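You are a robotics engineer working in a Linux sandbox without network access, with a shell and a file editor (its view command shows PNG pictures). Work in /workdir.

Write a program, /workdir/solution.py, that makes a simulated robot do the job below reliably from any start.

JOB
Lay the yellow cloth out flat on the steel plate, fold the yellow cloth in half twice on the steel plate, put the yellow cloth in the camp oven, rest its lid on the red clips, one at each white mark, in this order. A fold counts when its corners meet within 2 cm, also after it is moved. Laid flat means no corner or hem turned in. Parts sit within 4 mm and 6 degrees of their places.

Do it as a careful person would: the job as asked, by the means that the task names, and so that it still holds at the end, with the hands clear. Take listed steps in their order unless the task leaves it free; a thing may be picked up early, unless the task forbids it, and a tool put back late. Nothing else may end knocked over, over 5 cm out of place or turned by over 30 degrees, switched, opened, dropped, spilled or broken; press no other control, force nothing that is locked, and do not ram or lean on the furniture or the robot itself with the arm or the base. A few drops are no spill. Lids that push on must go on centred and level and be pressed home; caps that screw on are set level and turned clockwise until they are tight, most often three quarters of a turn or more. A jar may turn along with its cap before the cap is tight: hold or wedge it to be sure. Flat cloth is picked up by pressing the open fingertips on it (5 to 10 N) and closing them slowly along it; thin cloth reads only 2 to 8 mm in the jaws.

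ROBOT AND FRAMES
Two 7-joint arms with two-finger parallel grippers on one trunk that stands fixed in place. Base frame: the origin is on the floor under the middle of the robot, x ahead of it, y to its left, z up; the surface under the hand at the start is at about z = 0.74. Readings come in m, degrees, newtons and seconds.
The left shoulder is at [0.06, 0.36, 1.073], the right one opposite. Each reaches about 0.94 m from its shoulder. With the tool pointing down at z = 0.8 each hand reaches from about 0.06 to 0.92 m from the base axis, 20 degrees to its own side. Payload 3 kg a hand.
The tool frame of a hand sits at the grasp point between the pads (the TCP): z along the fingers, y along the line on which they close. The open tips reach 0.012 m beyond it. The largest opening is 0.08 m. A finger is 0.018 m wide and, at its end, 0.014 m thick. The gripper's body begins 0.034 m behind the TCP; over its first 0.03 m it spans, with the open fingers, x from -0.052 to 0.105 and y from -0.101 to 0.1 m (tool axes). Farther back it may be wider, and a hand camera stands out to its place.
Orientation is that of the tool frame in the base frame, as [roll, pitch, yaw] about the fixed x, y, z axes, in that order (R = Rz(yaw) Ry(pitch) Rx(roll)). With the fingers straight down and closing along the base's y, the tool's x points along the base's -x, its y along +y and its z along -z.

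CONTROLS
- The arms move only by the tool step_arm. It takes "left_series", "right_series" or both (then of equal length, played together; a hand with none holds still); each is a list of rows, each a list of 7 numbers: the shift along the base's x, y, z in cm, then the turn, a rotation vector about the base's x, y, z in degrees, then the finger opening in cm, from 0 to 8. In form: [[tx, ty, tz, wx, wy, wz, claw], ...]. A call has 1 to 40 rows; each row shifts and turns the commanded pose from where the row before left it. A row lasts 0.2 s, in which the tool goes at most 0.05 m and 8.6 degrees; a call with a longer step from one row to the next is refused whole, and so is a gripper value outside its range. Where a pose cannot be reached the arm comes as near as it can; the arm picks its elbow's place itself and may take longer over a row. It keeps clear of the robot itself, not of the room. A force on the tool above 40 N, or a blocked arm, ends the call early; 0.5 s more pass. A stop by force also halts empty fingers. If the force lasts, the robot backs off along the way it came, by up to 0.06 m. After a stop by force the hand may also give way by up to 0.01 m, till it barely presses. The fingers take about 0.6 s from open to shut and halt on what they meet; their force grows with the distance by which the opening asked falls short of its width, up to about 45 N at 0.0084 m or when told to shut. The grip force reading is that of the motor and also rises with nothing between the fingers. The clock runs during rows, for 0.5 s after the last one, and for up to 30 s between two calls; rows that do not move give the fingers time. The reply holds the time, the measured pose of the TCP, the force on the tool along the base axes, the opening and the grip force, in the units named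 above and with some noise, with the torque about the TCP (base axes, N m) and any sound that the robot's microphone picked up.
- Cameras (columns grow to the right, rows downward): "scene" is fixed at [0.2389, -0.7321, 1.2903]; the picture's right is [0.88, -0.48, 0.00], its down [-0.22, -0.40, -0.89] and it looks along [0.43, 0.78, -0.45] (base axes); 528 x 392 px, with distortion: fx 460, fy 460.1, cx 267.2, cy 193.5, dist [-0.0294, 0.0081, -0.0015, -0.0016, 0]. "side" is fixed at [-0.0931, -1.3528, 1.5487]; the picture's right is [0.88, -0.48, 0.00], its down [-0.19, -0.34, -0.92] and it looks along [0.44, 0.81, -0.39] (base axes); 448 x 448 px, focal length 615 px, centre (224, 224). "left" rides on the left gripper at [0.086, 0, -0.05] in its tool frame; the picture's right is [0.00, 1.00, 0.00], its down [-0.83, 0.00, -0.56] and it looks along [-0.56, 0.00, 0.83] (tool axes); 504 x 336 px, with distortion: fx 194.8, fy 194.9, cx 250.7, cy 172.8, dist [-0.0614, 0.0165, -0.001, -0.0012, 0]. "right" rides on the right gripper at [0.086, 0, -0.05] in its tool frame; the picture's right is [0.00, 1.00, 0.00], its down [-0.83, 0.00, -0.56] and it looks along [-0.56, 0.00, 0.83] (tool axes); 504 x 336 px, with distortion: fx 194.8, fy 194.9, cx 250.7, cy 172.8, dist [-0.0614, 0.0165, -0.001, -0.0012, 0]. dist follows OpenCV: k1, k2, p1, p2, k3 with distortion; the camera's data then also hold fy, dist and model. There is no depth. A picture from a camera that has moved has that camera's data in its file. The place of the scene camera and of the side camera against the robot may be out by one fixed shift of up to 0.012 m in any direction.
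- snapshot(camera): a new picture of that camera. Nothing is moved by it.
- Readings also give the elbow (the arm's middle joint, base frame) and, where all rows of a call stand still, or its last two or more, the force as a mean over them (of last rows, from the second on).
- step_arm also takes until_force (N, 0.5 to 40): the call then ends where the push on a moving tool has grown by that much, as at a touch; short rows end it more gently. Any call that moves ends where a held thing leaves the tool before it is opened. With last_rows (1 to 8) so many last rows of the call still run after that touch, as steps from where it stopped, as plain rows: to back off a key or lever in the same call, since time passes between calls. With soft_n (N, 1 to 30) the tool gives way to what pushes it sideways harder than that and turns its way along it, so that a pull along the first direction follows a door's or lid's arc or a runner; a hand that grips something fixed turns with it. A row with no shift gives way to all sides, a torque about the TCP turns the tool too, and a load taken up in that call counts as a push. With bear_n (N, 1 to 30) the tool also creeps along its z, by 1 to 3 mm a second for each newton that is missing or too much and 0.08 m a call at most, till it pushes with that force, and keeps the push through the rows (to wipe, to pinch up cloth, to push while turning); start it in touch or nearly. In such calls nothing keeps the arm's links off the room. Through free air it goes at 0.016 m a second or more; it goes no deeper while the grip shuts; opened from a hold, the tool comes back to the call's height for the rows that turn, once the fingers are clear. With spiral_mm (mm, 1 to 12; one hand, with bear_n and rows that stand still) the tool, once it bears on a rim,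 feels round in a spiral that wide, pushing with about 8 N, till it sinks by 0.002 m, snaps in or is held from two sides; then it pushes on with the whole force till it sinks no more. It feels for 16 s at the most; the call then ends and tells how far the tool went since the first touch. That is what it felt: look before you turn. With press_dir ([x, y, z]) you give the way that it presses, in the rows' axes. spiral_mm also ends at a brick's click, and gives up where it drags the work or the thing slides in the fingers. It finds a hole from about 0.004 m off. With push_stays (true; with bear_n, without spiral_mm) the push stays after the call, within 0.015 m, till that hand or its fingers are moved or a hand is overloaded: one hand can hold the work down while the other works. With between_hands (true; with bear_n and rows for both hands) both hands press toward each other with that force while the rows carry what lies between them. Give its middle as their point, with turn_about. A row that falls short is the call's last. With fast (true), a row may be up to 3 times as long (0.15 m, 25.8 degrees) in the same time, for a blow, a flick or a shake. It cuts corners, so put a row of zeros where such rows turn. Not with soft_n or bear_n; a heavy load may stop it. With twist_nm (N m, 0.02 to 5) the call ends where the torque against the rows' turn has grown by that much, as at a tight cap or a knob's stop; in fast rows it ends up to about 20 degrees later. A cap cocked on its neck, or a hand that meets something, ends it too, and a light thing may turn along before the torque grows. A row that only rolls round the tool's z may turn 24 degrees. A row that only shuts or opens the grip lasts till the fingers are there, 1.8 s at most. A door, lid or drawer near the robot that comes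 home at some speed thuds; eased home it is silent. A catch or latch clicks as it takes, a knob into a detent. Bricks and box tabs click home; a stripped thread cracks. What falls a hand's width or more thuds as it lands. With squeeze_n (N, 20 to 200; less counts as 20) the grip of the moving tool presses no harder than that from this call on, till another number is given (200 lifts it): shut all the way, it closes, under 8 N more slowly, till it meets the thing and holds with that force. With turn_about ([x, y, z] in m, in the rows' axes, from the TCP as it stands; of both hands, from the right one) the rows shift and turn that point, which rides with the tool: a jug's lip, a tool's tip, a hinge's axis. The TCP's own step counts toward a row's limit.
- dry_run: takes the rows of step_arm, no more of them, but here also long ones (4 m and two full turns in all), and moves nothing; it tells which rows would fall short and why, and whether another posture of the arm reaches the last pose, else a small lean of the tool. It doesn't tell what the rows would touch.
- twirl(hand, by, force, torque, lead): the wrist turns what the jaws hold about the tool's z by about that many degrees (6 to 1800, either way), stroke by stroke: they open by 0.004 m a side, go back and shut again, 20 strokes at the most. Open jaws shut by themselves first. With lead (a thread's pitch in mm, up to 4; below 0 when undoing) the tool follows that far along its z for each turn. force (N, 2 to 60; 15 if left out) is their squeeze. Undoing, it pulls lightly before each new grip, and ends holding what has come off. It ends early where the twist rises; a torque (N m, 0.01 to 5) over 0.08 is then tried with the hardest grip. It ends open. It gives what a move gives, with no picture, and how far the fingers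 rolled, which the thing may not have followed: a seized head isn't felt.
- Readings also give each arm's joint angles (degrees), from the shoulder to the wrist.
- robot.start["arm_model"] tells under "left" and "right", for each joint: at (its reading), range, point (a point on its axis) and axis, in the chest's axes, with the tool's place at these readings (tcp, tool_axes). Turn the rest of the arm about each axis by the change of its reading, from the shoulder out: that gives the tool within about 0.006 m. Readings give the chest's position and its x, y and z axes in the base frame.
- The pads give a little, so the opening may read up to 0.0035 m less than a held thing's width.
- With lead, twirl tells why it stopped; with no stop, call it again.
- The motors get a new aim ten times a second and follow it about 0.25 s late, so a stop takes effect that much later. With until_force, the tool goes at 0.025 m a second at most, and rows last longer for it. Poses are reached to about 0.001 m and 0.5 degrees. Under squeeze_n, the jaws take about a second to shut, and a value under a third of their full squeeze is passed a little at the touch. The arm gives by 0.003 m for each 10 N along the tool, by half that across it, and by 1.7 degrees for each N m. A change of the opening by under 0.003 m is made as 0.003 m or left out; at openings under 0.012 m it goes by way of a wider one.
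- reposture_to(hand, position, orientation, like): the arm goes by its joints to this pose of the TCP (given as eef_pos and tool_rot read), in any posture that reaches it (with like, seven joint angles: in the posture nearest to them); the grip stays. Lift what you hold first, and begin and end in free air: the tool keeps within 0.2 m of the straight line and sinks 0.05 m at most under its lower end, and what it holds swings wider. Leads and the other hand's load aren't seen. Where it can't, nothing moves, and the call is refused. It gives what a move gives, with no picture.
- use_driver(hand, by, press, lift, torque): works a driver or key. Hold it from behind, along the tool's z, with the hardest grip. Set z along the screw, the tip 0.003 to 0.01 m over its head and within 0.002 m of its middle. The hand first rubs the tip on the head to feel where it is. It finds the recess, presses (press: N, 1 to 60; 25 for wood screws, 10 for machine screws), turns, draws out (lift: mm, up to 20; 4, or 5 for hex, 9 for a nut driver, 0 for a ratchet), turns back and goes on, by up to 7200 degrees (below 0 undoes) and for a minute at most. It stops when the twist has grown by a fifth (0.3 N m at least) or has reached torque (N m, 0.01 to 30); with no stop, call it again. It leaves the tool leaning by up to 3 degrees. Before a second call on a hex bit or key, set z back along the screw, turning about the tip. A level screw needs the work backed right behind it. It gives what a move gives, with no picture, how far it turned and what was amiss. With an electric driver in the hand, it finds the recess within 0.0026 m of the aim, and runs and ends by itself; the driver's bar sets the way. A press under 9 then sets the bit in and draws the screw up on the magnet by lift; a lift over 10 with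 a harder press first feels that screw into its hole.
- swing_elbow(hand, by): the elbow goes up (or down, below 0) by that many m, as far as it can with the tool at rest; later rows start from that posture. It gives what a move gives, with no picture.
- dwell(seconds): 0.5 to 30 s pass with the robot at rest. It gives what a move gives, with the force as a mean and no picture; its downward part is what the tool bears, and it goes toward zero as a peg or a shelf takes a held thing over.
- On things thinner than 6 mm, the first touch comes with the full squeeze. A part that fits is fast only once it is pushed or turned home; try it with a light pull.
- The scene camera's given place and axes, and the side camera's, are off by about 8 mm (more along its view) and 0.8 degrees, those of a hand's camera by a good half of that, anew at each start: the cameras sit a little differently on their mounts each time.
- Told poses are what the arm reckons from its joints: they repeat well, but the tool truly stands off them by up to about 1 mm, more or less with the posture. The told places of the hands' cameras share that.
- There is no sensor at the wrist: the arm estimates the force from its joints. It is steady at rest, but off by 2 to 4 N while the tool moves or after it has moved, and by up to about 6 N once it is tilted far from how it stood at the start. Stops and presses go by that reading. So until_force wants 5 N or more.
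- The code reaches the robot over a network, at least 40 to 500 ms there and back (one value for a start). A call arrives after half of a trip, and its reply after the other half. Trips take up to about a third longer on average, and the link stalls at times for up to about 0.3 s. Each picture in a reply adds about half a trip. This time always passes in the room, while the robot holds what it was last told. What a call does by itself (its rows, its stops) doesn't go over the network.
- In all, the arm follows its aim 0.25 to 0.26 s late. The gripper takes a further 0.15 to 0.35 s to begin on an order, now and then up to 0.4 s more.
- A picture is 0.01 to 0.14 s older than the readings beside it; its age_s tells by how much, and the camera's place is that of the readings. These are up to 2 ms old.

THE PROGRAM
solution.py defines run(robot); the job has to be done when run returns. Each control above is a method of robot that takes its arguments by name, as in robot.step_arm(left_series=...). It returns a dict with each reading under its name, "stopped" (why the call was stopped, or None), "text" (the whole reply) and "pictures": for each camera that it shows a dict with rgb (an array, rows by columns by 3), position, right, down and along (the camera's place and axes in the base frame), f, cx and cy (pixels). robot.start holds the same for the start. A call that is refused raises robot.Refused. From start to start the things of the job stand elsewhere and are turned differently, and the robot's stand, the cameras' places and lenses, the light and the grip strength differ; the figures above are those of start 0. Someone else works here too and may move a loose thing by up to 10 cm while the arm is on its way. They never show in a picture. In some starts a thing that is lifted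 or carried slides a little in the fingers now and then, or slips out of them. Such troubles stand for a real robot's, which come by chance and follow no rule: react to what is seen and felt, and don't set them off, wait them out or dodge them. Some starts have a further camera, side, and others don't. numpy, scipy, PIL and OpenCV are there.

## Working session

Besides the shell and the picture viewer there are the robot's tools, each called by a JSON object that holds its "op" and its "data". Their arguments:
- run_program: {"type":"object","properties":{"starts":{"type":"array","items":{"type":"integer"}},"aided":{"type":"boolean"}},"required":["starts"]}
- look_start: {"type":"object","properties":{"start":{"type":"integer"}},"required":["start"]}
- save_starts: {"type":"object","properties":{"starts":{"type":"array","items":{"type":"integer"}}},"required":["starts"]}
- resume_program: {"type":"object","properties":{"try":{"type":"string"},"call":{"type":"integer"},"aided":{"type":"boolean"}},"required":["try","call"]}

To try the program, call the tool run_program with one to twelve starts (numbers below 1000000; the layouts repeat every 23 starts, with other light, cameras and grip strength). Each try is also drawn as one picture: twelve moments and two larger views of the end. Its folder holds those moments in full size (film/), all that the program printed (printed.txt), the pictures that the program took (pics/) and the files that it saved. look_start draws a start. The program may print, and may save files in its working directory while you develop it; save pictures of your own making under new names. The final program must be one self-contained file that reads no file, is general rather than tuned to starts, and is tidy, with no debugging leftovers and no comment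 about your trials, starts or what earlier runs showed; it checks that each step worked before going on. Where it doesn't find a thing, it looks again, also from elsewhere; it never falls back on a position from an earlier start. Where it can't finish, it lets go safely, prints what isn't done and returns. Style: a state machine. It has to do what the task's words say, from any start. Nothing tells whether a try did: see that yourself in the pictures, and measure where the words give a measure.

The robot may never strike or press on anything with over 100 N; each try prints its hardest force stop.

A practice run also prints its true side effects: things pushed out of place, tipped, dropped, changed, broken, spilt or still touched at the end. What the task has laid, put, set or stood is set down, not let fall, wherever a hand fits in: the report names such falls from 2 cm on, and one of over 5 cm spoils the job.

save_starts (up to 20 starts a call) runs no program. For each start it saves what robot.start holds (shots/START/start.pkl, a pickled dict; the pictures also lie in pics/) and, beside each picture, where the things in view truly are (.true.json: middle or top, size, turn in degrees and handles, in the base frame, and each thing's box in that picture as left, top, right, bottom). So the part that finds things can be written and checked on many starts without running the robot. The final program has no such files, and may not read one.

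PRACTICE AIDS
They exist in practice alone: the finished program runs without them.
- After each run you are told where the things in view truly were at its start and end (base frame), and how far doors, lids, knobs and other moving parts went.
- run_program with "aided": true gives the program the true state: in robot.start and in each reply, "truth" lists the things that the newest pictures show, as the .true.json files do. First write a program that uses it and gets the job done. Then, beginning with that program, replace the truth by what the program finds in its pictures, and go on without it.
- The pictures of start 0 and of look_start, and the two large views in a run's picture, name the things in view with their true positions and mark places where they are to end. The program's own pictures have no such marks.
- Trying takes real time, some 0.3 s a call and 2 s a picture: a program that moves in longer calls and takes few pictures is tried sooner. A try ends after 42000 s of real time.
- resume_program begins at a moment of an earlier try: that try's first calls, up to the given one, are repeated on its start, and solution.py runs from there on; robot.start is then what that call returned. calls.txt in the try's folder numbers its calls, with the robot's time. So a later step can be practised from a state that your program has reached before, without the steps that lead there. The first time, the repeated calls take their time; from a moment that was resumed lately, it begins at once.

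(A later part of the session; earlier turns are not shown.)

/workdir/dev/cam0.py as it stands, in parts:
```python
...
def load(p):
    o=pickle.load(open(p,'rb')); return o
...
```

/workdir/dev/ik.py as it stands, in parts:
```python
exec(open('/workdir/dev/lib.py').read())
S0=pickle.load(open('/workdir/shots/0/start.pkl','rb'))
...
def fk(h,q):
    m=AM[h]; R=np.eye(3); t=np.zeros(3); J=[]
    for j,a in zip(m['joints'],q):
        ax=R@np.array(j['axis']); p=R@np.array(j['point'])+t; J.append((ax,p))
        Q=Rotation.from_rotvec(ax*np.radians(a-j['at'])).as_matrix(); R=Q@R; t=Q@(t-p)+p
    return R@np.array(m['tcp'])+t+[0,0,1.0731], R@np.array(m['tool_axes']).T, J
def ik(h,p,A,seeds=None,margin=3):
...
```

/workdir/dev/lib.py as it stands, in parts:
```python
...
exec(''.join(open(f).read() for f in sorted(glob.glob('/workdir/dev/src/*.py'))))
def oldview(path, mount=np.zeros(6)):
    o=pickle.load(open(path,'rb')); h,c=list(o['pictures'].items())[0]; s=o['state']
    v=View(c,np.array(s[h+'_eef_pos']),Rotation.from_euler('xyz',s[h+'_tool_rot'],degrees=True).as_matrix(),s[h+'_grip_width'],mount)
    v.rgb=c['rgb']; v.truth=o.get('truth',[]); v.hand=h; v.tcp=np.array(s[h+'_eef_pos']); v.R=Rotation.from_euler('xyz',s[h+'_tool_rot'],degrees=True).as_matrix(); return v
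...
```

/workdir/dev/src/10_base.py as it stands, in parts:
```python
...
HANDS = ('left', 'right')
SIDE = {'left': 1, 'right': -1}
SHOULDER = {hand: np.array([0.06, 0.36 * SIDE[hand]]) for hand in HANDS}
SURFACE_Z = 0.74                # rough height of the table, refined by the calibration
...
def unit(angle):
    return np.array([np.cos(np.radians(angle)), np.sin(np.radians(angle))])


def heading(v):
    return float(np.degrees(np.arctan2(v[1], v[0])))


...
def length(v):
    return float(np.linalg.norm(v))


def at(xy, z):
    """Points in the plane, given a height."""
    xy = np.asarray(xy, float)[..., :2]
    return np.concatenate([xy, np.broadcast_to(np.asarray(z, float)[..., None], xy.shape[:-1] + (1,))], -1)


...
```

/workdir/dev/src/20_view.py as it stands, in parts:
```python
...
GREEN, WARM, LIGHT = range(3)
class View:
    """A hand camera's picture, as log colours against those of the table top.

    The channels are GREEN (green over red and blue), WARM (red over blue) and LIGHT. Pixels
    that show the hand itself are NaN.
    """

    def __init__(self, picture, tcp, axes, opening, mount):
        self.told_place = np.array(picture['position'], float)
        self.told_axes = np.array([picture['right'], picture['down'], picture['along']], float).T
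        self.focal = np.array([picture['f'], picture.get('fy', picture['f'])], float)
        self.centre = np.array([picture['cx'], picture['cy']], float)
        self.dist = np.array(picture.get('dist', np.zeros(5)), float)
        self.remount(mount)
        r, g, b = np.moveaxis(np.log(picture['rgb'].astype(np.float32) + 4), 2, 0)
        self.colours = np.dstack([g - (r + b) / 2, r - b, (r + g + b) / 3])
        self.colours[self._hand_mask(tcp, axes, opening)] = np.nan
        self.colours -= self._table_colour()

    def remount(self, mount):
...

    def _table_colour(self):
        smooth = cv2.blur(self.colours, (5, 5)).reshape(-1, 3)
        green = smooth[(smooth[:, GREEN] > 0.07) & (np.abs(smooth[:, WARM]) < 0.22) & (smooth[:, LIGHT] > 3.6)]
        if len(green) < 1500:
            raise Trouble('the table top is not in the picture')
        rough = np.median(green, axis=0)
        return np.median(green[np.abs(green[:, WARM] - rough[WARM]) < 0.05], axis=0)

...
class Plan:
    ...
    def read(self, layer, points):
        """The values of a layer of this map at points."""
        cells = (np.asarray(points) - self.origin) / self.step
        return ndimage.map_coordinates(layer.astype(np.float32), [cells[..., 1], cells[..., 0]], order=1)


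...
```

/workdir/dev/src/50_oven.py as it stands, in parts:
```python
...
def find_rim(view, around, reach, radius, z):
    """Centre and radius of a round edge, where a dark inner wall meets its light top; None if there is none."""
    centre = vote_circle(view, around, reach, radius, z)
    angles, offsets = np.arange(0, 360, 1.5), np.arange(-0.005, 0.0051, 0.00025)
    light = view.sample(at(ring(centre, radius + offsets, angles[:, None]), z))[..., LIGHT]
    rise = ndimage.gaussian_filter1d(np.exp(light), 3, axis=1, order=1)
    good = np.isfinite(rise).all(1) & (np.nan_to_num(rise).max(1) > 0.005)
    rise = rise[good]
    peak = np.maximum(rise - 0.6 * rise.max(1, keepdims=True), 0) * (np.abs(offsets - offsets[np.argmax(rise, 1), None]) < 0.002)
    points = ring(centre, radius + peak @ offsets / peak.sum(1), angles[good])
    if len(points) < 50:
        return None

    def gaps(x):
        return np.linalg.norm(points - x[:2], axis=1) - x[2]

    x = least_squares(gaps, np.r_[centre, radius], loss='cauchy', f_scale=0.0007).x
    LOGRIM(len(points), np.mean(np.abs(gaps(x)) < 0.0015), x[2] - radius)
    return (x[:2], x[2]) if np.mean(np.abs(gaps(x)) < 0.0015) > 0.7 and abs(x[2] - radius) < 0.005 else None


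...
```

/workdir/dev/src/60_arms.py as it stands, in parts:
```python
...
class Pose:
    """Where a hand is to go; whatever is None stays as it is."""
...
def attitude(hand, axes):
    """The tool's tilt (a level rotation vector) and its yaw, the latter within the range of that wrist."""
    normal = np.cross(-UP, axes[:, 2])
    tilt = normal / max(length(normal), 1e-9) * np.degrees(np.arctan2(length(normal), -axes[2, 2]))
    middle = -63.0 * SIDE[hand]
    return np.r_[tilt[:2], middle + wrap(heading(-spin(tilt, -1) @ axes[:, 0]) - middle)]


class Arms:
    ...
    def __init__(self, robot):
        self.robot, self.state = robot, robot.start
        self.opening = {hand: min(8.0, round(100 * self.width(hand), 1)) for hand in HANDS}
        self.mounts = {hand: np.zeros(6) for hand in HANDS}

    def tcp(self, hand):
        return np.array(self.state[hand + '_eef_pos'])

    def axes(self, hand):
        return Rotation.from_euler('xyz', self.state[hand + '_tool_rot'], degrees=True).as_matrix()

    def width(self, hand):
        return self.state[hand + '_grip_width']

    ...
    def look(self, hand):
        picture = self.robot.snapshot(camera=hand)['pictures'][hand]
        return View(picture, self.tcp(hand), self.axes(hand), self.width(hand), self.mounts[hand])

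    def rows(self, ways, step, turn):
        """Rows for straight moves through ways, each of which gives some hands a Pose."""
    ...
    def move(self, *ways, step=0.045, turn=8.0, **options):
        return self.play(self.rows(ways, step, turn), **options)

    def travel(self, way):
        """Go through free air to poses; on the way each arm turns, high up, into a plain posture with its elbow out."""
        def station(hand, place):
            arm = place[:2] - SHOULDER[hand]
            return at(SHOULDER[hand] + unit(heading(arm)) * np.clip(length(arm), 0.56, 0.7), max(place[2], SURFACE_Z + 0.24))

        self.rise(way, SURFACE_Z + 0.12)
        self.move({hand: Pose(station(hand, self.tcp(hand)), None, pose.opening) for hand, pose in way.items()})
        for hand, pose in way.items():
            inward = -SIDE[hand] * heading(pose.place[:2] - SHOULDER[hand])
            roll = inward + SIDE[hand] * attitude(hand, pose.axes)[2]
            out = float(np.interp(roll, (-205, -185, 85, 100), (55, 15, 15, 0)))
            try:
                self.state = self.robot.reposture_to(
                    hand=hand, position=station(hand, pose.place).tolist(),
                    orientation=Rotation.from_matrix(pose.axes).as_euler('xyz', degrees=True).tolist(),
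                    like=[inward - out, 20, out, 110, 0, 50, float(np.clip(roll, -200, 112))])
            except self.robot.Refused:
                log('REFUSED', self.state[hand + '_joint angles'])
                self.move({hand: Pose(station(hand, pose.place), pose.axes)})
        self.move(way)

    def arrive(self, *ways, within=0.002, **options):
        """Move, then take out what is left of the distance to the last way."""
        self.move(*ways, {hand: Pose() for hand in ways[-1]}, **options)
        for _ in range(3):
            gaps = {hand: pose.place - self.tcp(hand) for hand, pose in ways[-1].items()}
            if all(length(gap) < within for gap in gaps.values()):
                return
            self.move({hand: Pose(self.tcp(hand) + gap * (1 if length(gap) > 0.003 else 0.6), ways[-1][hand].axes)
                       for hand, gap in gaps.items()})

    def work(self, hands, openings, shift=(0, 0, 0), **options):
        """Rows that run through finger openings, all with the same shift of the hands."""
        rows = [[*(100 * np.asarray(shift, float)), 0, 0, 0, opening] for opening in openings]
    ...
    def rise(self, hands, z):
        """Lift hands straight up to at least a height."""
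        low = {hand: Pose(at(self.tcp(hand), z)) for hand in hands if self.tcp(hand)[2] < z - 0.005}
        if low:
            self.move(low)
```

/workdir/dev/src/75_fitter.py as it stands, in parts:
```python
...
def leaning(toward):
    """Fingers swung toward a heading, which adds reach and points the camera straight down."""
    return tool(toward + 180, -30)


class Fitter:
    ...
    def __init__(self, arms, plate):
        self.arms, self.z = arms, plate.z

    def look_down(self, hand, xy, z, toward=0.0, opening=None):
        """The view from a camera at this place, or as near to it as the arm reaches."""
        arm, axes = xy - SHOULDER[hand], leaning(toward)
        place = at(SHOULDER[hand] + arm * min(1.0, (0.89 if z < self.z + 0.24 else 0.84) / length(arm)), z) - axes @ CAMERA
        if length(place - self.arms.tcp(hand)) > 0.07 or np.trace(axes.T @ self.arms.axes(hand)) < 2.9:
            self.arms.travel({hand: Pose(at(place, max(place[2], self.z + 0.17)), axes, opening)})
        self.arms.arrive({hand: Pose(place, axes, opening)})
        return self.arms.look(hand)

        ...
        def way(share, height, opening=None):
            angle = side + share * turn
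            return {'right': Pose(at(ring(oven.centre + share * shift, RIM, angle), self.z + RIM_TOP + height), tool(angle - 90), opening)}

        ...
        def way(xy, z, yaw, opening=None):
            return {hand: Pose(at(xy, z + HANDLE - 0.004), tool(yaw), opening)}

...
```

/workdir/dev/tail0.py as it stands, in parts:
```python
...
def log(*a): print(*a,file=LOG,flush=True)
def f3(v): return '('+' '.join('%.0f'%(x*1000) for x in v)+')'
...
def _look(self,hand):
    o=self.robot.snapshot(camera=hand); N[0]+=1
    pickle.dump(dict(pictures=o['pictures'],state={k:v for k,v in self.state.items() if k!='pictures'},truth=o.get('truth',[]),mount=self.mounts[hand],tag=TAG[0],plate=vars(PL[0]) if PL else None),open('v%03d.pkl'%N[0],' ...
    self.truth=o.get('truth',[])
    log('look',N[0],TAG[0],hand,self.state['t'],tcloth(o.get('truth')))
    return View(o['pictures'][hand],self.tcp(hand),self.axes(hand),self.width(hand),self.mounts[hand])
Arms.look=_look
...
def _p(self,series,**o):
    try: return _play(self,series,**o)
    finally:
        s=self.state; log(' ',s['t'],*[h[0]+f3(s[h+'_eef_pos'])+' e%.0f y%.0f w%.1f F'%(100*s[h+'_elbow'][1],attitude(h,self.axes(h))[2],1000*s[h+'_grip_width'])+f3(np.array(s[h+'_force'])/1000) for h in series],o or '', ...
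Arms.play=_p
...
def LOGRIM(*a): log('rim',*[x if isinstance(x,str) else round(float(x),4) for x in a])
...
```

```bash
cd /workdir/dev; cat > /tmp/a.py <<'E'
exec(open('/workdir/dev/ik.py').read())
def ik3(h,p,A,q3,q5,q7):
    def res(q):
        x,R,_=fk(h,q); return np.r_[(x-p)*1000,Rotation.from_matrix(R@A.T).as_rotvec(degrees=True)*3,q[2]-q3]
    r=least_squares(res,[-q3,30,q3,115,q5,20,q7]); return np.round(r.x).astype(int), round(float(fk(h,r.x)[2][3][1][1]),2)
for tow in (0,8,-8):
 for name,p in (('station',(0.62,-0.35,0.98)),('look',(0.545,-0.35,0.81)),('pick',(0.585,-0.35,0.776)),('look',(0.545,-0.12,0.81))):
  print(tow,name,*[ik3('right',np.array(p),leaning(tow),q3,q3*1.8,-180-q3*1.8) for q3 in (-1,-25,-45)])
E
python3 /tmp/a.py; grep -c . ../runs/054_start10*/log.txt >/dev/null; grep -B14 "^clip" ../runs/054_start105/log.txt | cut -c1-70 | tail -14
```

```text
0 station (array([   2,    2,   -1,  143,   -3,    4, -176]), -0.36) (array([  26,    3,  -25,  143,    2,    4, -181]), -0.35) (array([  48,    3,  -45,  143,    9,    5, -186]), -0.34)
0 look (array([   3,   25,   -1,  153,    1,  -28, -179]), -0.35) (array([  22,   27,  -25,  152,  -20,  -29, -157]), -0.31) (array([  39,   34,  -45,  149,  -40,  -33, -134]), -0.26)
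0 pick (array([   2,   34,   -1,  144,    1,  -27, -179]), -0.35) (array([  21,   37,  -25,  142,  -26,  -29, -149]), -0.3) (array([  38,   45,  -45,  138,  -46,  -36, -122]), -0.24)
0 look (array([  43,   32,   -1,  131,   73,  -20, -213]), -0.2) (array([  46,   29,  -25,  127, -103,    1,  -51]), -0.23) (array([  70,   36,  -45,  140,  -29,  -14, -113]), -0.16)
8 station (array([   5,    2,   -1,  142,   22,    6, -206]), -0.35) (array([  29,    3,  -25,  142,   27,    6, -210]), -0.35) (array([  33,   21,  -45,  112, -133,  -31,  -51]), -0.32)
8 look (array([  -2,   25,   -1,  152,  -13,  -27, -178]), -0.37) (array([  18,   28,  -25,  150,  -33,  -30, -156]), -0.33) (array([  36,   35,  -45,  147,  -48,  -37, -135]), -0.27)
8 pick (array([  -2,   34,   -1,  143,  -13,  -27, -177]), -0.37) (array([  18,   37,  -25,  140,  -37,  -31, -149]), -0.32) (array([  35,   47,  -45,  136,  -51,  -40, -125]), -0.25)
8 look (array([  39,   30,   -1,  138,   45,  -20, -196]), -0.22) (array([  46,   31,  -25,  120, -130,   -4,  -29]), -0.22) (array([  67,   36,  -45,  139,  -38,  -19, -114]), -0.17)
-8 station (array([  -1,    2,   -1,  142,  -27,    7, -148]), -0.36) (array([  24,    3,  -25,  142,  -23,    6, -151]), -0.36) (array([  44,    3,  -45,  143,  -17,    6, -155]), -0.35)
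-8 look (array([   8,   25,   -1,  152,   15,  -27, -181]), -0.33) (array([  27,   27,  -25,  153,   -7,  -27, -157]), -0.3) (array([  59,   34,  -45,  135, -228,   10,   82]), -0.2)
-8 pick (array([   7,   34,   -1,  143,   15,  -27, -181]), -0.33) (array([  25,   36,  -25,  143,  -14,  -27, -149]), -0.29) (array([  41,   44,  -45,  139,  -40,  -31, -119]), -0.23)
-8 look (array([  45,   35,   -1,  122,   98,  -23, -231]), -0.19) (array([ 47,  27, -25, 130, -88,   5, -58]), -0.23) (array([ 66,  34, -45, 132, -74,  -5, -65]), -0.18)
  69.0 r(692 -262 984) e-37 y180 w80.1 F(-1 0 0)  
  70.1 r(693 -260 986) e-37 y180 w80.1 F(-1 0 0)  
look 11 oven right 70.1 (672 545 741)(682 451 746)(697 455 763)(602 61
rim 224.0 0.9464 0.0005
  71.3 r(693 -261 986) e-37 y180 w80.1 F(-2 0 0)  
  73.8 r(560 -230 909) e-36 y180 w80.1 F(-0 1 -1)  
  75.1 r(561 -230 853) e-36 y180 w80.1 F(0 0 0)  
look 12 board right 75.1 (672 545 741)(682 451 746)(697 455 763)(602 6
  76.3 r(561 -230 860) e-36 y180 w80.1 F(-1 0 1)  
  77.5 r(601 -220 980) e-35 y180 w31.6 F(-0 0 0)  
  80.8 r(556 -329 909) e-37 y180 w31.6 F(2 1 -1)  
  82.6 r(556 -328 808) e-41 y180 w31.6 F(0 2 0)  
look 13 clip right 82.6 (672 545 741)(682 451 746)(697 455 763)(602 61
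clip [ 0.1 -3.2] -0.2 [19.9 12.6]
```

```bash
cd /workdir/dev; python3 - <<'E'
p='/workdir/dev/src/60_arms.py'; s=open(p).read()
a=s.index("    def travel("); b=s.index("    def arrive(")
s=s[:a]+'''    def travel(self, way):
        """Go through free air to poses; on the way each arm turns, high up, into a plain posture with its elbow out."""
        def station(hand, place):
            arm = place[:2] - SHOULDER[hand]
            return at(SHOULDER[hand] + unit(heading(arm)) * np.clip(length(arm), 0.56, 0.7), max(place[2], SURFACE_Z + 0.24))

        self.rise(way, SURFACE_Z + 0.13)
        self.move({hand: Pose(None if self.cramped(hand) else station(hand, self.tcp(hand)), None, pose.opening)
                   for hand, pose in way.items()})
        for hand, pose in way.items():
            self.reposture(hand, station(hand, pose.place), pose.axes)
        self.move(way)

    def cramped(self, hand):
        """Whether a hand points outward close to its shoulder, where a straight move upward may flip the wrist."""
        arm = self.tcp(hand)[:2] - SHOULDER[hand]
        return length(arm) < 0.63 and self.axes(hand)[:2, 2] @ unit(heading(arm)) > 0.35

    def reposture(self, hand, place, axes):
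        inward = -SIDE[hand] * heading(place[:2] - SHOULDER[hand])
        roll = inward + SIDE[hand] * attitude(hand, axes)[2]
        out = float(np.interp(roll, (-205, -185, 85, 100), (55, 15, 15, 0)))
        for like in ({'like': [inward - out, 20, out, 110, 0, 50, float(np.clip(roll, -200, 112))]}, {}):
            try:
                self.state = self.robot.reposture_to(
                    hand=hand, position=place.tolist(),
                    orientation=Rotation.from_matrix(axes).as_euler('xyz', degrees=True).tolist(), **like)
                return
            except self.robot.Refused:
                log('REFUSED', self.state[hand + '_joint angles'])
                continue
        self.move({hand: Pose(place, axes)})

'''+s[b:]
s=s.replace('''        self.mounts = {hand: np.zeros(6) for hand in HANDS}
''','''        self.mounts = {hand: np.zeros(6) for hand in HANDS}
''')
open(p,'w').write(s)
p='/workdir/dev/src/20_view.py'; s=open(p).read()
s=s.replace("def __init__(self, picture, tcp, axes, opening, mount):","def __init__(self, picture, tcp, axes, opening, mount, table=None):")
s=s.replace("        self.colours -= self._table_colour()\n","        self.table = self._table_colour(table)\n        self.colours -= self.table\n")
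s=s.replace("def _table_colour(self):","def _table_colour(self, last):")
s=s.replace("""        if len(green) < 1500:
            raise""","""        if len(green) < 6000 and last is not None:
            return last
        if len(green) < 1500:
            raise""")
s=s.replace('''The channels are GREEN (green over red and blue), WARM (red over blue) and LIGHT. Pixels
    that show the hand itself are NaN.''','''The channels are GREEN (green over red and blue), WARM (red over blue) and LIGHT. Pixels
    that show the hand itself are NaN. Where little of the table shows, its colour is the one given.''')
open(p,'w').write(s)
p='/workdir/dev/src/60_arms.py'; s=open(p).read()
s=s.replace('''        self.mounts = {hand: np.zeros(6) for hand in HANDS}
''','''        self.mounts = {hand: np.zeros(6) for hand in HANDS}
        self.table = dict.fromkeys(HANDS)
''')
s=s.replace('''        picture = self.robot.snapshot(camera=hand)['pictures'][hand]
        return View(picture, self.tcp(hand), self.axes(hand), self.width(hand), self.mounts[hand])''','''        picture = self.robot.snapshot(camera=hand)['pictures'][hand]
        view = View(picture, self.tcp(hand), self.axes(hand), self.width(hand), self.mounts[hand], self.table[hand])
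        self.table[hand] = view.table
        return view''')
open(p,'w').write(s)
p='/workdir/dev/tail0.py'; s=open(p).read()
s=s.replace("    return View(o['pictures'][hand],self.tcp(hand),self.axes(hand),self.width(hand),self.mounts[hand])","    v=View(o['pictures'][hand],self.tcp(hand),self.axes(hand),self.width(hand),self.mounts[hand],self.table[hand]); self.table[hand]=v.table; return v")
s=s.replace("h[0]+f3(s[h+'_eef_pos'])+' e%.0f y%.0f w%.1f F'%(100*s[h+'_elbow'][1],","h[0]+f3(s[h+'_eef_pos'])+' q%.0f/%.0f/%.0f y%.0f w%.1f F'%(*np.array(s[h+'_joint angles'])[[2,4,5]],")
open(p,'w').write(s)
p='/workdir/dev/lib.py'; s=open(p).read()
s=s.replace("s[h+'_grip_width'],mount)","s[h+'_grip_width'],mount,np.array([0.1,0,4.5]))")
s=s.replace("def oldview","def LOGRIM(*a): pass\ndef oldview",1)
open(p,'w').write(s)
p='/workdir/dev/src/75_fitter.py'; s=open(p).read()
s=s.replace("if length(place - self.arms.tcp(hand)) > 0.07 or np.trace(axes.T @ self.arms.axes(hand)) < 2.9:","shift = place - self.arms.tcp(hand)\n        if length(shift[:2]) > 0.15 or abs(shift[2]) > 0.07 or np.trace(axes.T @ self.arms.axes(hand)) < 2.9:")
open(p,'w').write(s)
p='/workdir/dev/src/50_oven.py'; s=open(p).read()
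s=s.replace("< 0.0015) > 0.7 and","< 0.0015) > 0.55 and")
open(p,'w').write(s)
E
./mk.sh tail0.py exp22.py
```

```text
(no output)
```

{"op": "run_program", "data": {"starts": [101,104,105,108,109,110,111,112], "aided": true}}

```text
start 101: the program ran to its end; ended at 281 s after 211 calls; force stops 0; side effects: none; picture: runs/055_start101/film.png
truly, at the start (base frame, m): yellow cloth middle [0.676, 0.537, 0.759], its own corners [[0.672, 0.545, 0.741], [0.682, 0.451, 0.746], [0.697, 0.455, 0.763], [0.602, 0.611, 0.741]], 29% lying open; steel plate top [0.765, 0.085, 0.74], turned -90.0 degrees; oven top [0.806, -0.208, 0.766], turned -90.0 degrees; camp oven middle [0.806, -0.208, 0.786], turned -90.0 degrees; rim clip middle [0.608, -0.117, 0.76], turned -93.0 degrees; rim clip middle [0.605, -0.171, 0.76], turned -93.0 degrees; rim clip middle [0.602, -0.225, 0.76], turned -93.0 degrees; rim clip middle [0.599, -0.279, 0.76], turned -93.0 degrees; rim clip middle [0.596, -0.333, 0.76], turned -93.0 degrees; camp oven lid middle [0.945, 0.444, 0.766], turned -86.0 degrees; clip board middle [0.602, -0.225, 0.752], turned -93.0 degrees
truly, at the end (base frame, m): yellow cloth middle [0.676, 0.537, 0.759], its own corners [[0.672, 0.545, 0.741], [0.682, 0.451, 0.746], [0.697, 0.455, 0.763], [0.602, 0.611, 0.741]], 29% lying open; steel plate top [0.765, 0.085, 0.74], turned -90.0 degrees; oven top [0.792, -0.215, 0.766], turned -101.0 degrees; camp oven middle [0.792, -0.215, 0.786], turned -101.0 degrees; rim clip middle [0.666, -0.232, 0.827], turned -82.0 degrees; rim clip middle [0.737, -0.101, 0.827], turned -154.0 degrees; rim clip middle [0.768, -0.34, 0.827], turned 169.0 degrees; rim clip middle [0.886, -0.128, 0.827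], turned -47.0 degrees; rim clip middle [0.904, -0.277, 0.827], turned -119.0 degrees; camp oven lid middle [0.764, 0.211, 0.766], turned -88.0 degrees; clip board middle [0.602, -0.225, 0.752], turned -93.0 degrees; camp oven leaflet middle [1.088, 0.012, 0.873], turned -96.0 degrees; gas knob middle [0.875, 0.14, 0.381], turned -90.0 degrees; burner head middle [0.875, 0.075, 0.388], turned -90.0 degrees
-8/1.1 0/1.7 -8/1.8 0/1.9 0/0.7 5 clips r1 t2 z0 a0 ERR

start 104: the program ran to its end; ended at 370 s after 237 calls; force stops 0; side effects: none; picture: runs/055_start104/film.png
truly, at the start (base frame, m): yellow cloth middle [0.676, 0.537, 0.759], its own corners [[0.672, 0.545, 0.741], [0.682, 0.451, 0.746], [0.697, 0.455, 0.763], [0.602, 0.611, 0.741]], 29% lying open; steel plate top [0.765, 0.085, 0.74], turned -90.0 degrees; oven top [0.817, -0.255, 0.766], turned -98.0 degrees; camp oven middle [0.817, -0.255, 0.786], turned -98.0 degrees; rim clip middle [0.587, -0.128, 0.76], turned -86.0 degrees; rim clip middle [0.591, -0.182, 0.76], turned -86.0 degrees; rim clip middle [0.595, -0.236, 0.76], turned -86.0 degrees; rim clip middle [0.599, -0.289, 0.76], turned -86.0 degrees; rim clip middle [0.603, -0.343, 0.76], turned -86.0 degrees; camp oven lid middle [0.934, 0.462, 0.766], turned -73.0 degrees; clip board middle [0.595, -0.236, 0.752], turned -86.0 degrees
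truly, at the end (base frame, m): yellow cloth middle [0.676, 0.537, 0.759], its own corners [[0.672, 0.545, 0.741], [0.682, 0.451, 0.746], [0.697, 0.455, 0.763], [0.602, 0.611, 0.741]], 29% lying open; steel plate top [0.765, 0.085, 0.74], turned -90.0 degrees; camp oven middle [0.81, -0.257, 0.786], turned -103.0 degrees; rim clip middle [0.682, -0.267, 0.827], turned -85.0 degrees; rim clip middle [0.761, -0.138, 0.827], turned -157.0 degrees; rim clip middle [0.781, -0.381, 0.827], turned 167.0 degrees; rim clip middle [0.907, -0.175, 0.827], turned -49.0 degrees; rim clip middle [0.919, -0.323, 0.827], turned -121.0 degrees; camp oven lid middle [0.811, -0.258, 0.855], turned -103.0 degrees; clip board middle [0.595, -0.236, 0.752], turned -86.0 degrees; pan wax tin middle [0.873, -0.355, 0.607], turned -90.0 degrees
0/1.0 0/2.4 0/1.4 0/1.0 0/0.9 5 clips r2 t1 z0 a1 dz-0 dz-0 (1 -1) (1 -1 69) 0.0 0

start 105: the program ran to its end; ended at 349 s after 243 calls; force stops 0; side effects: none; picture: runs/055_start105/film.png
truly, at the start (base frame, m): yellow cloth middle [0.676, 0.537, 0.759], its own corners [[0.672, 0.545, 0.741], [0.682, 0.451, 0.746], [0.697, 0.455, 0.763], [0.602, 0.611, 0.741]], 29% lying open; steel plate top [0.765, 0.085, 0.74], turned -90.0 degrees; oven top [0.81, -0.257, 0.766], turned -94.0 degrees; camp oven middle [0.81, -0.257, 0.786], turned -94.0 degrees; rim clip middle [0.605, -0.111, 0.76], turned -90.0 degrees; rim clip middle [0.605, -0.165, 0.76], turned -90.0 degrees; rim clip middle [0.605, -0.219, 0.76], turned -90.0 degrees; rim clip middle [0.605, -0.273, 0.76], turned -90.0 degrees; rim clip middle [0.605, -0.327, 0.76], turned -90.0 degrees; camp oven lid middle [0.943, 0.469, 0.766], turned -90.0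 degrees; clip board middle [0.605, -0.219, 0.752], turned -90.0 degrees
truly, at the end (base frame, m): yellow cloth middle [0.676, 0.537, 0.759], its own corners [[0.672, 0.545, 0.741], [0.682, 0.451, 0.746], [0.697, 0.455, 0.763], [0.602, 0.611, 0.741]], 29% lying open; steel plate top [0.765, 0.085, 0.74], turned -90.0 degrees; oven top [0.798, -0.264, 0.766], turned -104.0 degrees; camp oven middle [0.798, -0.264, 0.786], turned -104.0 degrees; rim clip middle [0.67, -0.275, 0.827], turned -86.0 degrees; rim clip middle [0.75, -0.147, 0.827], turned -158.0 degrees; rim clip middle [0.767, -0.388, 0.827], turned 166.0 degrees; rim clip middle [0.896, -0.183, 0.827], turned -50.0 degrees; rim clip middle [0.906, -0.334, 0.827], turned -122.0 degrees; camp oven lid middle [0.799, -0.264, 0.855], turned -104.0 degrees; clip board middle [0.605, -0.219, 0.752], turned -90.0 degrees
-8/1.7 0/1.9 0/0.1 0/0.6 0/1.5 5 clips r2 t2 z0 a1 dz0 dz0 (1 -0) (1 0 69) 0.0 0

start 108: the program ran to its end; ended at 136 s after 89 calls; force stops 0; side effects: ov clip3 is still touched; picture: runs/055_start108/film.png
truly, at the start (base frame, m): yellow cloth middle [0.676, 0.537, 0.759], its own corners [[0.672, 0.545, 0.741], [0.682, 0.451, 0.746], [0.697, 0.455, 0.763], [0.602, 0.611, 0.741]], 29% lying open; steel plate top [0.765, 0.085, 0.74], turned -90.0 degrees; oven top [0.821, -0.274, 0.766], turned -89.0 degrees; camp oven middle [0.821, -0.274, 0.786], turned -89.0 degrees; rim clip middle [0.62, -0.116, 0.76], turned -88.0 degrees; rim clip middle [0.622, -0.17, 0.76], turned -88.0 degrees; rim clip middle [0.624, -0.224, 0.76], turned -88.0 degrees; rim clip middle [0.626, -0.278, 0.76], turned -88.0 degrees; rim clip middle [0.628, -0.332, 0.76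], turned -88.0 degrees; camp oven lid middle [0.933, 0.465, 0.766], turned -87.0 degrees; clip board middle [0.624, -0.224, 0.752], turned -88.0 degrees
truly, at the end (base frame, m): yellow cloth middle [0.676, 0.537, 0.759], its own corners [[0.672, 0.545, 0.741], [0.682, 0.451, 0.746], [0.697, 0.455, 0.763], [0.602, 0.611, 0.741]], 29% lying open; steel plate top [0.765, 0.085, 0.74], turned -90.0 degrees; oven top [0.843, -0.271, 0.766], turned -107.0 degrees; camp oven middle [0.843, -0.271, 0.786], turned -107.0 degrees; rim clip middle [0.62, -0.116, 0.76], turned -88.0 degrees; rim clip middle [0.622, -0.17, 0.76], turned -88.0 degrees; rim clip middle [0.624, -0.224, 0.76], turned -88.0 degrees; rim clip middle [0.848, -0.222, 0.86], turned -49.0 degrees; rim clip middle [0.947, -0.342, 0.827], turned -124.0 degrees; camp oven lid middle [0.933, 0.465, 0.766], turned -87.0 degrees; clip board middle [0.624, -0.224, 0.752], turned -88.0 degrees; camp oven leaflet middle [1.11, 0.053, 0.873], turned -88.0 degrees
0/2.2 ERR

start 109: the program ran to its end; ended at 136 s after 96 calls; force stops 0; side effects: ov clip3 is still touched; picture: runs/055_start109/film.png
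truly, at the start (base frame, m): yellow cloth middle [0.676, 0.537, 0.759], its own corners [[0.672, 0.545, 0.741], [0.682, 0.451, 0.746], [0.697, 0.455, 0.763], [0.602, 0.611, 0.741]], 29% lying open; steel plate top [0.765, 0.085, 0.74], turned -90.0 degrees; oven top [0.828, -0.233, 0.766], turned -83.0 degrees; camp oven middle [0.828, -0.233, 0.786], turned -83.0 degrees; rim clip middle [0.603, -0.116, 0.76], turned -84.0 degrees; rim clip middle [0.609, -0.17, 0.76], turned -84.0 degrees; rim clip middle [0.615, -0.223, 0.76], turned -84.0 degrees; rim clip middle [0.621, -0.277, 0.76], turned -84.0 degrees; rim clip middle [0.627, -0.331, 0.76], turned -84.0 degrees; camp oven lid middle [0.952, 0.46, 0.766], turned -106.0 degrees; clip board middle [0.615, -0.223, 0.752], turned -84.0 degrees
truly, at the end (base frame, m): yellow cloth middle [0.676, 0.537, 0.759], its own corners [[0.672, 0.545, 0.741], [0.682, 0.451, 0.746], [0.697, 0.455, 0.763], [0.602, 0.611, 0.741]], 29% lying open; steel plate top [0.765, 0.085, 0.74], turned -90.0 degrees; camp oven middle [0.825, -0.241, 0.786], turned -106.0 degrees; rim clip middle [0.603, -0.116, 0.76], turned -84.0 degrees; rim clip middle [0.609, -0.17, 0.76], turned -84.0 degrees; rim clip middle [0.615, -0.223, 0.76], turned -84.0 degrees; rim clip middle [0.852, -0.194, 0.86], turned -48.0 degrees; rim clip middle [0.932, -0.31, 0.827], turned -123.0 degrees; camp oven lid middle [0.952, 0.46, 0.766], turned -106.0 degrees; clip board middle [0.615, -0.223, 0.752], turned -84.0 degrees; camp oven leaflet middle [1.119, 0.002, 0.873], turned -89.0 degrees; care kit board middle [0.965, -0.355, 0.594], turned -90.0 degrees
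-8/0.8 ERR

start 110: the program ran to its end; ended at 300 s after 225 calls; force stops 0; side effects: none; picture: runs/055_start110/film.png
truly, at the start (base frame, m): yellow cloth middle [0.676, 0.537, 0.759], its own corners [[0.671, 0.546, 0.741], [0.682, 0.451, 0.746], [0.697, 0.456, 0.763], [0.602, 0.611, 0.741]], 29% lying open; steel plate top [0.765, 0.085, 0.74], turned -90.0 degrees; oven top [0.819, -0.226, 0.766], turned -99.0 degrees; camp oven middle [0.819, -0.226, 0.786], turned -99.0 degrees; rim clip middle [0.599, -0.128, 0.76], turned -90.0 degrees; rim clip middle [0.598, -0.182, 0.76], turned -90.0 degrees; rim clip middle [0.598, -0.236, 0.76], turned -90.0 degrees; rim clip middle [0.598, -0.29, 0.76], turned -90.0 degrees; rim clip middle [0.598, -0.344, 0.76], turned -90.0 degrees; camp oven lid middle [0.933, 0.456, 0.766], turned -83.0 degrees; clip board middle [0.598, -0.236, 0.752], turned -90.0 degrees
truly, at the end (base frame, m): yellow cloth middle [0.676, 0.537, 0.759], its own corners [[0.671, 0.546, 0.741], [0.682, 0.451, 0.746], [0.697, 0.456, 0.763], [0.602, 0.611, 0.741]], 29% lying open; steel plate top [0.765, 0.085, 0.74], turned -90.0 degrees; camp oven middle [0.805, -0.227, 0.786], turned -99.0 degrees; rim clip middle [0.678, -0.246, 0.827], turned -82.0 degrees; rim clip middle [0.746, -0.114, 0.827], turned -152.0 degrees; rim clip middle [0.783, -0.353, 0.827], turned 171.0 degrees; rim clip middle [0.895, -0.137, 0.827], turned -45.0 degrees; rim clip middle [0.919, -0.285, 0.827], turned -117.0 degrees; camp oven lid middle [0.675, 0.1, 0.766], turned -90.0 degrees; clip board middle [0.598, -0.236, 0.752], turned -90.0 degrees; camp oven leaflet middle [1.114, 0.076, 0.873], turned -92.0 degrees
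0/0.3 -8/1.0 0/1.5 0/0.9 0/1.4 5 clips r1 t2 z0 a1 dz1 ERR

start 111: the program ran to its end; ended at 373 s after 233 calls; force stops 0; side effects: none; picture: runs/055_start111/film.png
truly, at the start (base frame, m): yellow cloth middle [0.676, 0.537, 0.759], its own corners [[0.672, 0.545, 0.741], [0.682, 0.451, 0.746], [0.697, 0.455, 0.763], [0.602, 0.611, 0.741]], 29% lying open; steel plate top [0.765, 0.085, 0.74], turned -90.0 degrees; oven top [0.843, -0.197, 0.766], turned -85.0 degrees; camp oven middle [0.843, -0.197, 0.786], turned -85.0 degrees; rim clip middle [0.621, -0.13, 0.76], turned -96.0 degrees; rim clip middle [0.615, -0.184, 0.76], turned -96.0 degrees; rim clip middle [0.609, -0.238, 0.76], turned -96.0 degrees; rim clip middle [0.603, -0.291, 0.76], turned -96.0 degrees; rim clip middle [0.597, -0.345, 0.76], turned -96.0 degrees; camp oven lid middle [0.91, 0.46, 0.766], turned -97.0 degrees; clip board middle [0.609, -0.238, 0.752], turned -96.0 degrees
truly, at the end (base frame, m): yellow cloth middle [0.676, 0.537, 0.759], its own corners [[0.672, 0.545, 0.741], [0.682, 0.451, 0.746], [0.697, 0.455, 0.763], [0.602, 0.611, 0.741]], 29% lying open; steel plate top [0.765, 0.085, 0.74], turned -90.0 degrees; camp oven middle [0.805, -0.211, 0.786], turned -100.0 degrees; rim clip middle [0.678, -0.229, 0.827], turned -82.0 degrees; rim clip middle [0.782, -0.337, 0.827], turned 170.0 degrees; camp oven lid middle [0.804, -0.211, 0.855], turned -100.0 degrees; clip board middle [0.609, -0.238, 0.752], turned -96.0 degrees
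0/0.2 0/0.9 0/1.1 0/1.8 0/0.4 5 clips r1 t3 z0 a1 dz0 dz1 (-1 -0) (-1 0 69) 0.0 0

start 112: the program ran to its end; ended at 161 s after 116 calls; force stops 0; side effects: ov clip3 is still touched; picture: runs/055_start112/film.png
truly, at the start (base frame, m): yellow cloth middle [0.676, 0.537, 0.759], its own corners [[0.672, 0.545, 0.741], [0.682, 0.451, 0.746], [0.697, 0.455, 0.763], [0.602, 0.611, 0.741]], 29% lying open; steel plate top [0.765, 0.085, 0.74], turned -90.0 degrees; oven top [0.816, -0.201, 0.766], turned -81.0 degrees; camp oven middle [0.816, -0.201, 0.786], turned -81.0 degrees; rim clip middle [0.605, -0.128, 0.76], turned -89.0 degrees; rim clip middle [0.605, -0.182, 0.76], turned -89.0 degrees; rim clip middle [0.606, -0.236, 0.76], turned -89.0 degrees; rim clip middle [0.607, -0.29, 0.76], turned -89.0 degrees; rim clip middle [0.608, -0.344, 0.76], turned -89.0 degrees; camp oven lid middle [0.924, 0.456, 0.766], turned -86.0 degrees; clip board middle [0.606, -0.236, 0.752], turned -89.0 degrees
truly, at the end (base frame, m): yellow cloth middle [0.676, 0.537, 0.759], its own corners [[0.672, 0.545, 0.741], [0.682, 0.451, 0.746], [0.697, 0.455, 0.763], [0.602, 0.611, 0.741]], 29% lying open; steel plate top [0.765, 0.085, 0.74], turned -90.0 degrees; oven top [0.796, -0.199, 0.766], turned -102.0 degrees; camp oven middle [0.796, -0.199, 0.786], turned -102.0 degrees; rim clip middle [0.604, -0.124, 0.76], turned -89.0 degrees; rim clip middle [0.605, -0.178, 0.76], turned -89.0 degrees; rim clip middle [0.606, -0.232, 0.76], turned -89.0 degrees; rim clip middle [0.839, -0.16, 0.859], turned -45.0 degrees; rim clip middle [0.882, -0.251, 0.772], turned -125.0 degrees; camp oven lid middle [0.924, 0.456, 0.766], turned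 -86.0 degrees; clip board middle [0.606, -0.232, 0.752], turned -89.0 degrees; camp oven leaflet middle [1.113, 0.044, 0.873], turned -92.0 degrees; care kit board middle [0.965, -0.355, 0.594], turned -90.0 degrees
-24/24.4 ERR
```

```bash
cd /workdir/dev; cat > /tmp/a.py <<'E'
import pickle,glob,sys
for s in sys.argv[1:]:
  print('==',s); last=None
  for f in sorted(glob.glob('/workdir/runs/%s/v*.pkl'%s)):
    o=pickle.load(open(f,'rb')); cur={t['name']:(t['centre'][:2],t['yaw']) for t in o['truth'] if t['name'] in('camp oven','camp oven lid','clip board')}
    last=last or {}
    ch={k:v for k,v in cur.items() if k in last and abs(v[0][0]-last[k][0][0])+abs(v[0][1]-last[k][0][1])>0.002}
    if ch: print(f[-8:-4],o['tag'],o['state']['t'],{k:(last[k],v) for k,v in ch.items()})
    last.update(cur)
E
cp /tmp/a.py moved.py; python3 moved.py 055_start{101,108,109,110,112}; cd ../runs; for s in 101 108 109 110 112; do tail -2 055_start$s/log.txt | cut -c1-100; done; grep -h REFUSED 055*/log.txt; grep -A26 "^clip" 055_start108/log.txt | head -28 | cut -c1-110
```

```text
== 055_start101
v010 oven 66.6 {'camp oven': (([0.806, -0.208], -90.0), ([0.792, -0.215], -100.0))}
v031 lid1 265.6 {'camp oven lid': (([0.945, 0.444], -86.0), ([0.828, 0.296], -86.0))}
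== 055_start108
v011 oven 73.9 {'camp oven': (([0.821, -0.274], -89.0), ([0.795, -0.273], -101.0))}
v019 mark 135.5 {'camp oven': (([0.795, -0.273], -101.0), ([0.843, -0.271], -107.0))}
== 055_start109
v011 oven 70.0 {'camp oven': (([0.828, -0.233], -83.0), ([0.797, -0.244], -102.0))}
v018 mark 135.6 {'camp oven': (([0.797, -0.244], -102.0), ([0.825, -0.241], -106.0))}
== 055_start110
v010 oven 63.7 {'camp oven': (([0.819, -0.226], -99.0), ([0.804, -0.227], -99.0))}
v031 lid1 255.9 {'camp oven lid': (([0.933, 0.456], -83.0), ([0.831, 0.316], -82.0))}
v033 held 273.0 {'camp oven lid': (([0.831, 0.316], -82.0), ([0.675, 0.1], -90.0))}
== 055_start112
v011 oven 69.6 {'camp oven': (([0.816, -0.201], -81.0), ([0.787, -0.21], -99.0))}
v014 mark 96.3 {'camp oven': (([0.787, -0.21], -99.0), ([0.796, -0.199], -102.0)), 'clip board': (([0.606, -0.236], -89.0), ([0.606, -0.232], -89.0))}
<run_path>.Slipped: a hand lost its hold

<run_path>.Trouble: the white mark is not where it was

<run_path>.Trouble: the white mark is not where it was

<run_path>.Slipped: a hand lost its hold

<run_path>.Trouble: the white mark is not where it was

REFUSED [-3.7, 21.2, -4.4, 123.7, -128.1, -9.1, -61.3]
REFUSED [-3.7, 21.2, -4.4, 123.7, -128.1, -9.1, -61.3]
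REFUSED [-0.8, 19.6, -6.4, 128.7, -109.1, -5.5, -76.4]
REFUSED [8.2, 23.5, -16.3, 123.3, -109.3, -10.4, -74.5]
REFUSED [8.2, 23.5, -16.3, 123.3, -109.3, -10.4, -74.5]
REFUSED [2.8, 24.5, -10.6, 119.2, -123.8, -12.3, -64.4]
REFUSED [2.8, 24.5, -10.6, 119.2, -123.8, -12.3, -64.4]
REFUSED [-2.8, 19.3, -5.4, 127.3, -122.7, -6.5, -62.8]
REFUSED [-1.2, 21.6, -7.3, 123.4, -125.4, -9.1, -61.8]
clip [-0.   1.8] 0.0 [19.5 12.4]
  86.2 r(620 -331 808) q7/-127/-1 y182 w32.3 F(-3 -2 -2)  
  87.5 r(620 -331 786) q12/-132/2 y182 w32.3 F(-1 -1 -2)  
  88.9 r(620 -330 778) q14/-134/4 y182 w32.3 F(-1 -2 -0) {'until_force': 12} 
  90.7 r(619 -330 778) q14/-134/4 y182 w17.5 F(-0 -2 0)  
  92.7 r(620 -331 809) q10/-129/0 y182 w17.5 F(1 -3 -2)  
  94.0 r(619 -330 871) q-16/-109/-10 y182 w17.5 F(-1 -2 -1)  
  95.0 r(619 -331 870) q-16/-109/-10 y182 w17.5 F(1 -3 -2)  
REFUSED [8.2, 23.5, -16.3, 123.3, -109.3, -10.4, -74.5]
REFUSED [8.2, 23.5, -16.3, 123.3, -109.3, -10.4, -74.5]
  98.2 r(758 -310 980) q14/-44/32 y150 w17.5 F(-1 -2 0)  
  99.5 r(851 -302 912) q12/-46/35 y151 w17.5 F(-1 0 0)  
  100.7 r(850 -304 877) q10/-47/32 y151 w17.5 F(1 -1 -0)  
look 16 mark right 100.7 (672 545 741)(682 451 746)(697 455 763)(602 611 741) 0.29 0.793
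rim patch 0.6904
mark -29 r-1.1 t0.4
  102.7 r(899 -330 868) q12/-44/37 y151 w17.5 F(1 -3 -3)  
  103.7 r(899 -330 868) q12/-44/37 y151 w17.5 F(1 -2 -3)  
  104.6 r(899 -330 866) q12/-44/37 y150 w17.5 F(-1 -2 -2)  
  105.6 r(899 -329 868) q12/-44/37 y151 w17.5 F(-1 -1 -1)  
  108.0 r(899 -329 846) q11/-44/36 y151 w17.5 F(-0 -4 -2) {'until_force': 8} 
  109.4 r(899 -329 846) q12/-44/36 y151 w31.5 F(0 -2 -1)  
  110.7 r(899 -329 875) q12/-43/38 y151 w31.5 F(-1 -3 -2)  
  111.9 r(863 -310 878) q11/-46/33 y151 w31.5 F(-0 -2 -2)  
look 17 mark right 111.9 (672 545 741)(682 451 746)(697 455 763)(602 611 741) 0.29 0.793
  114.0 r(759 -317 980) q13/-45/31 y151 w31.5 F(-0 -2 0)  
  117.3 r(577 -276 912) q-7/-74/-2 y182 w31.5 F(0 -3 -1)  
--
```

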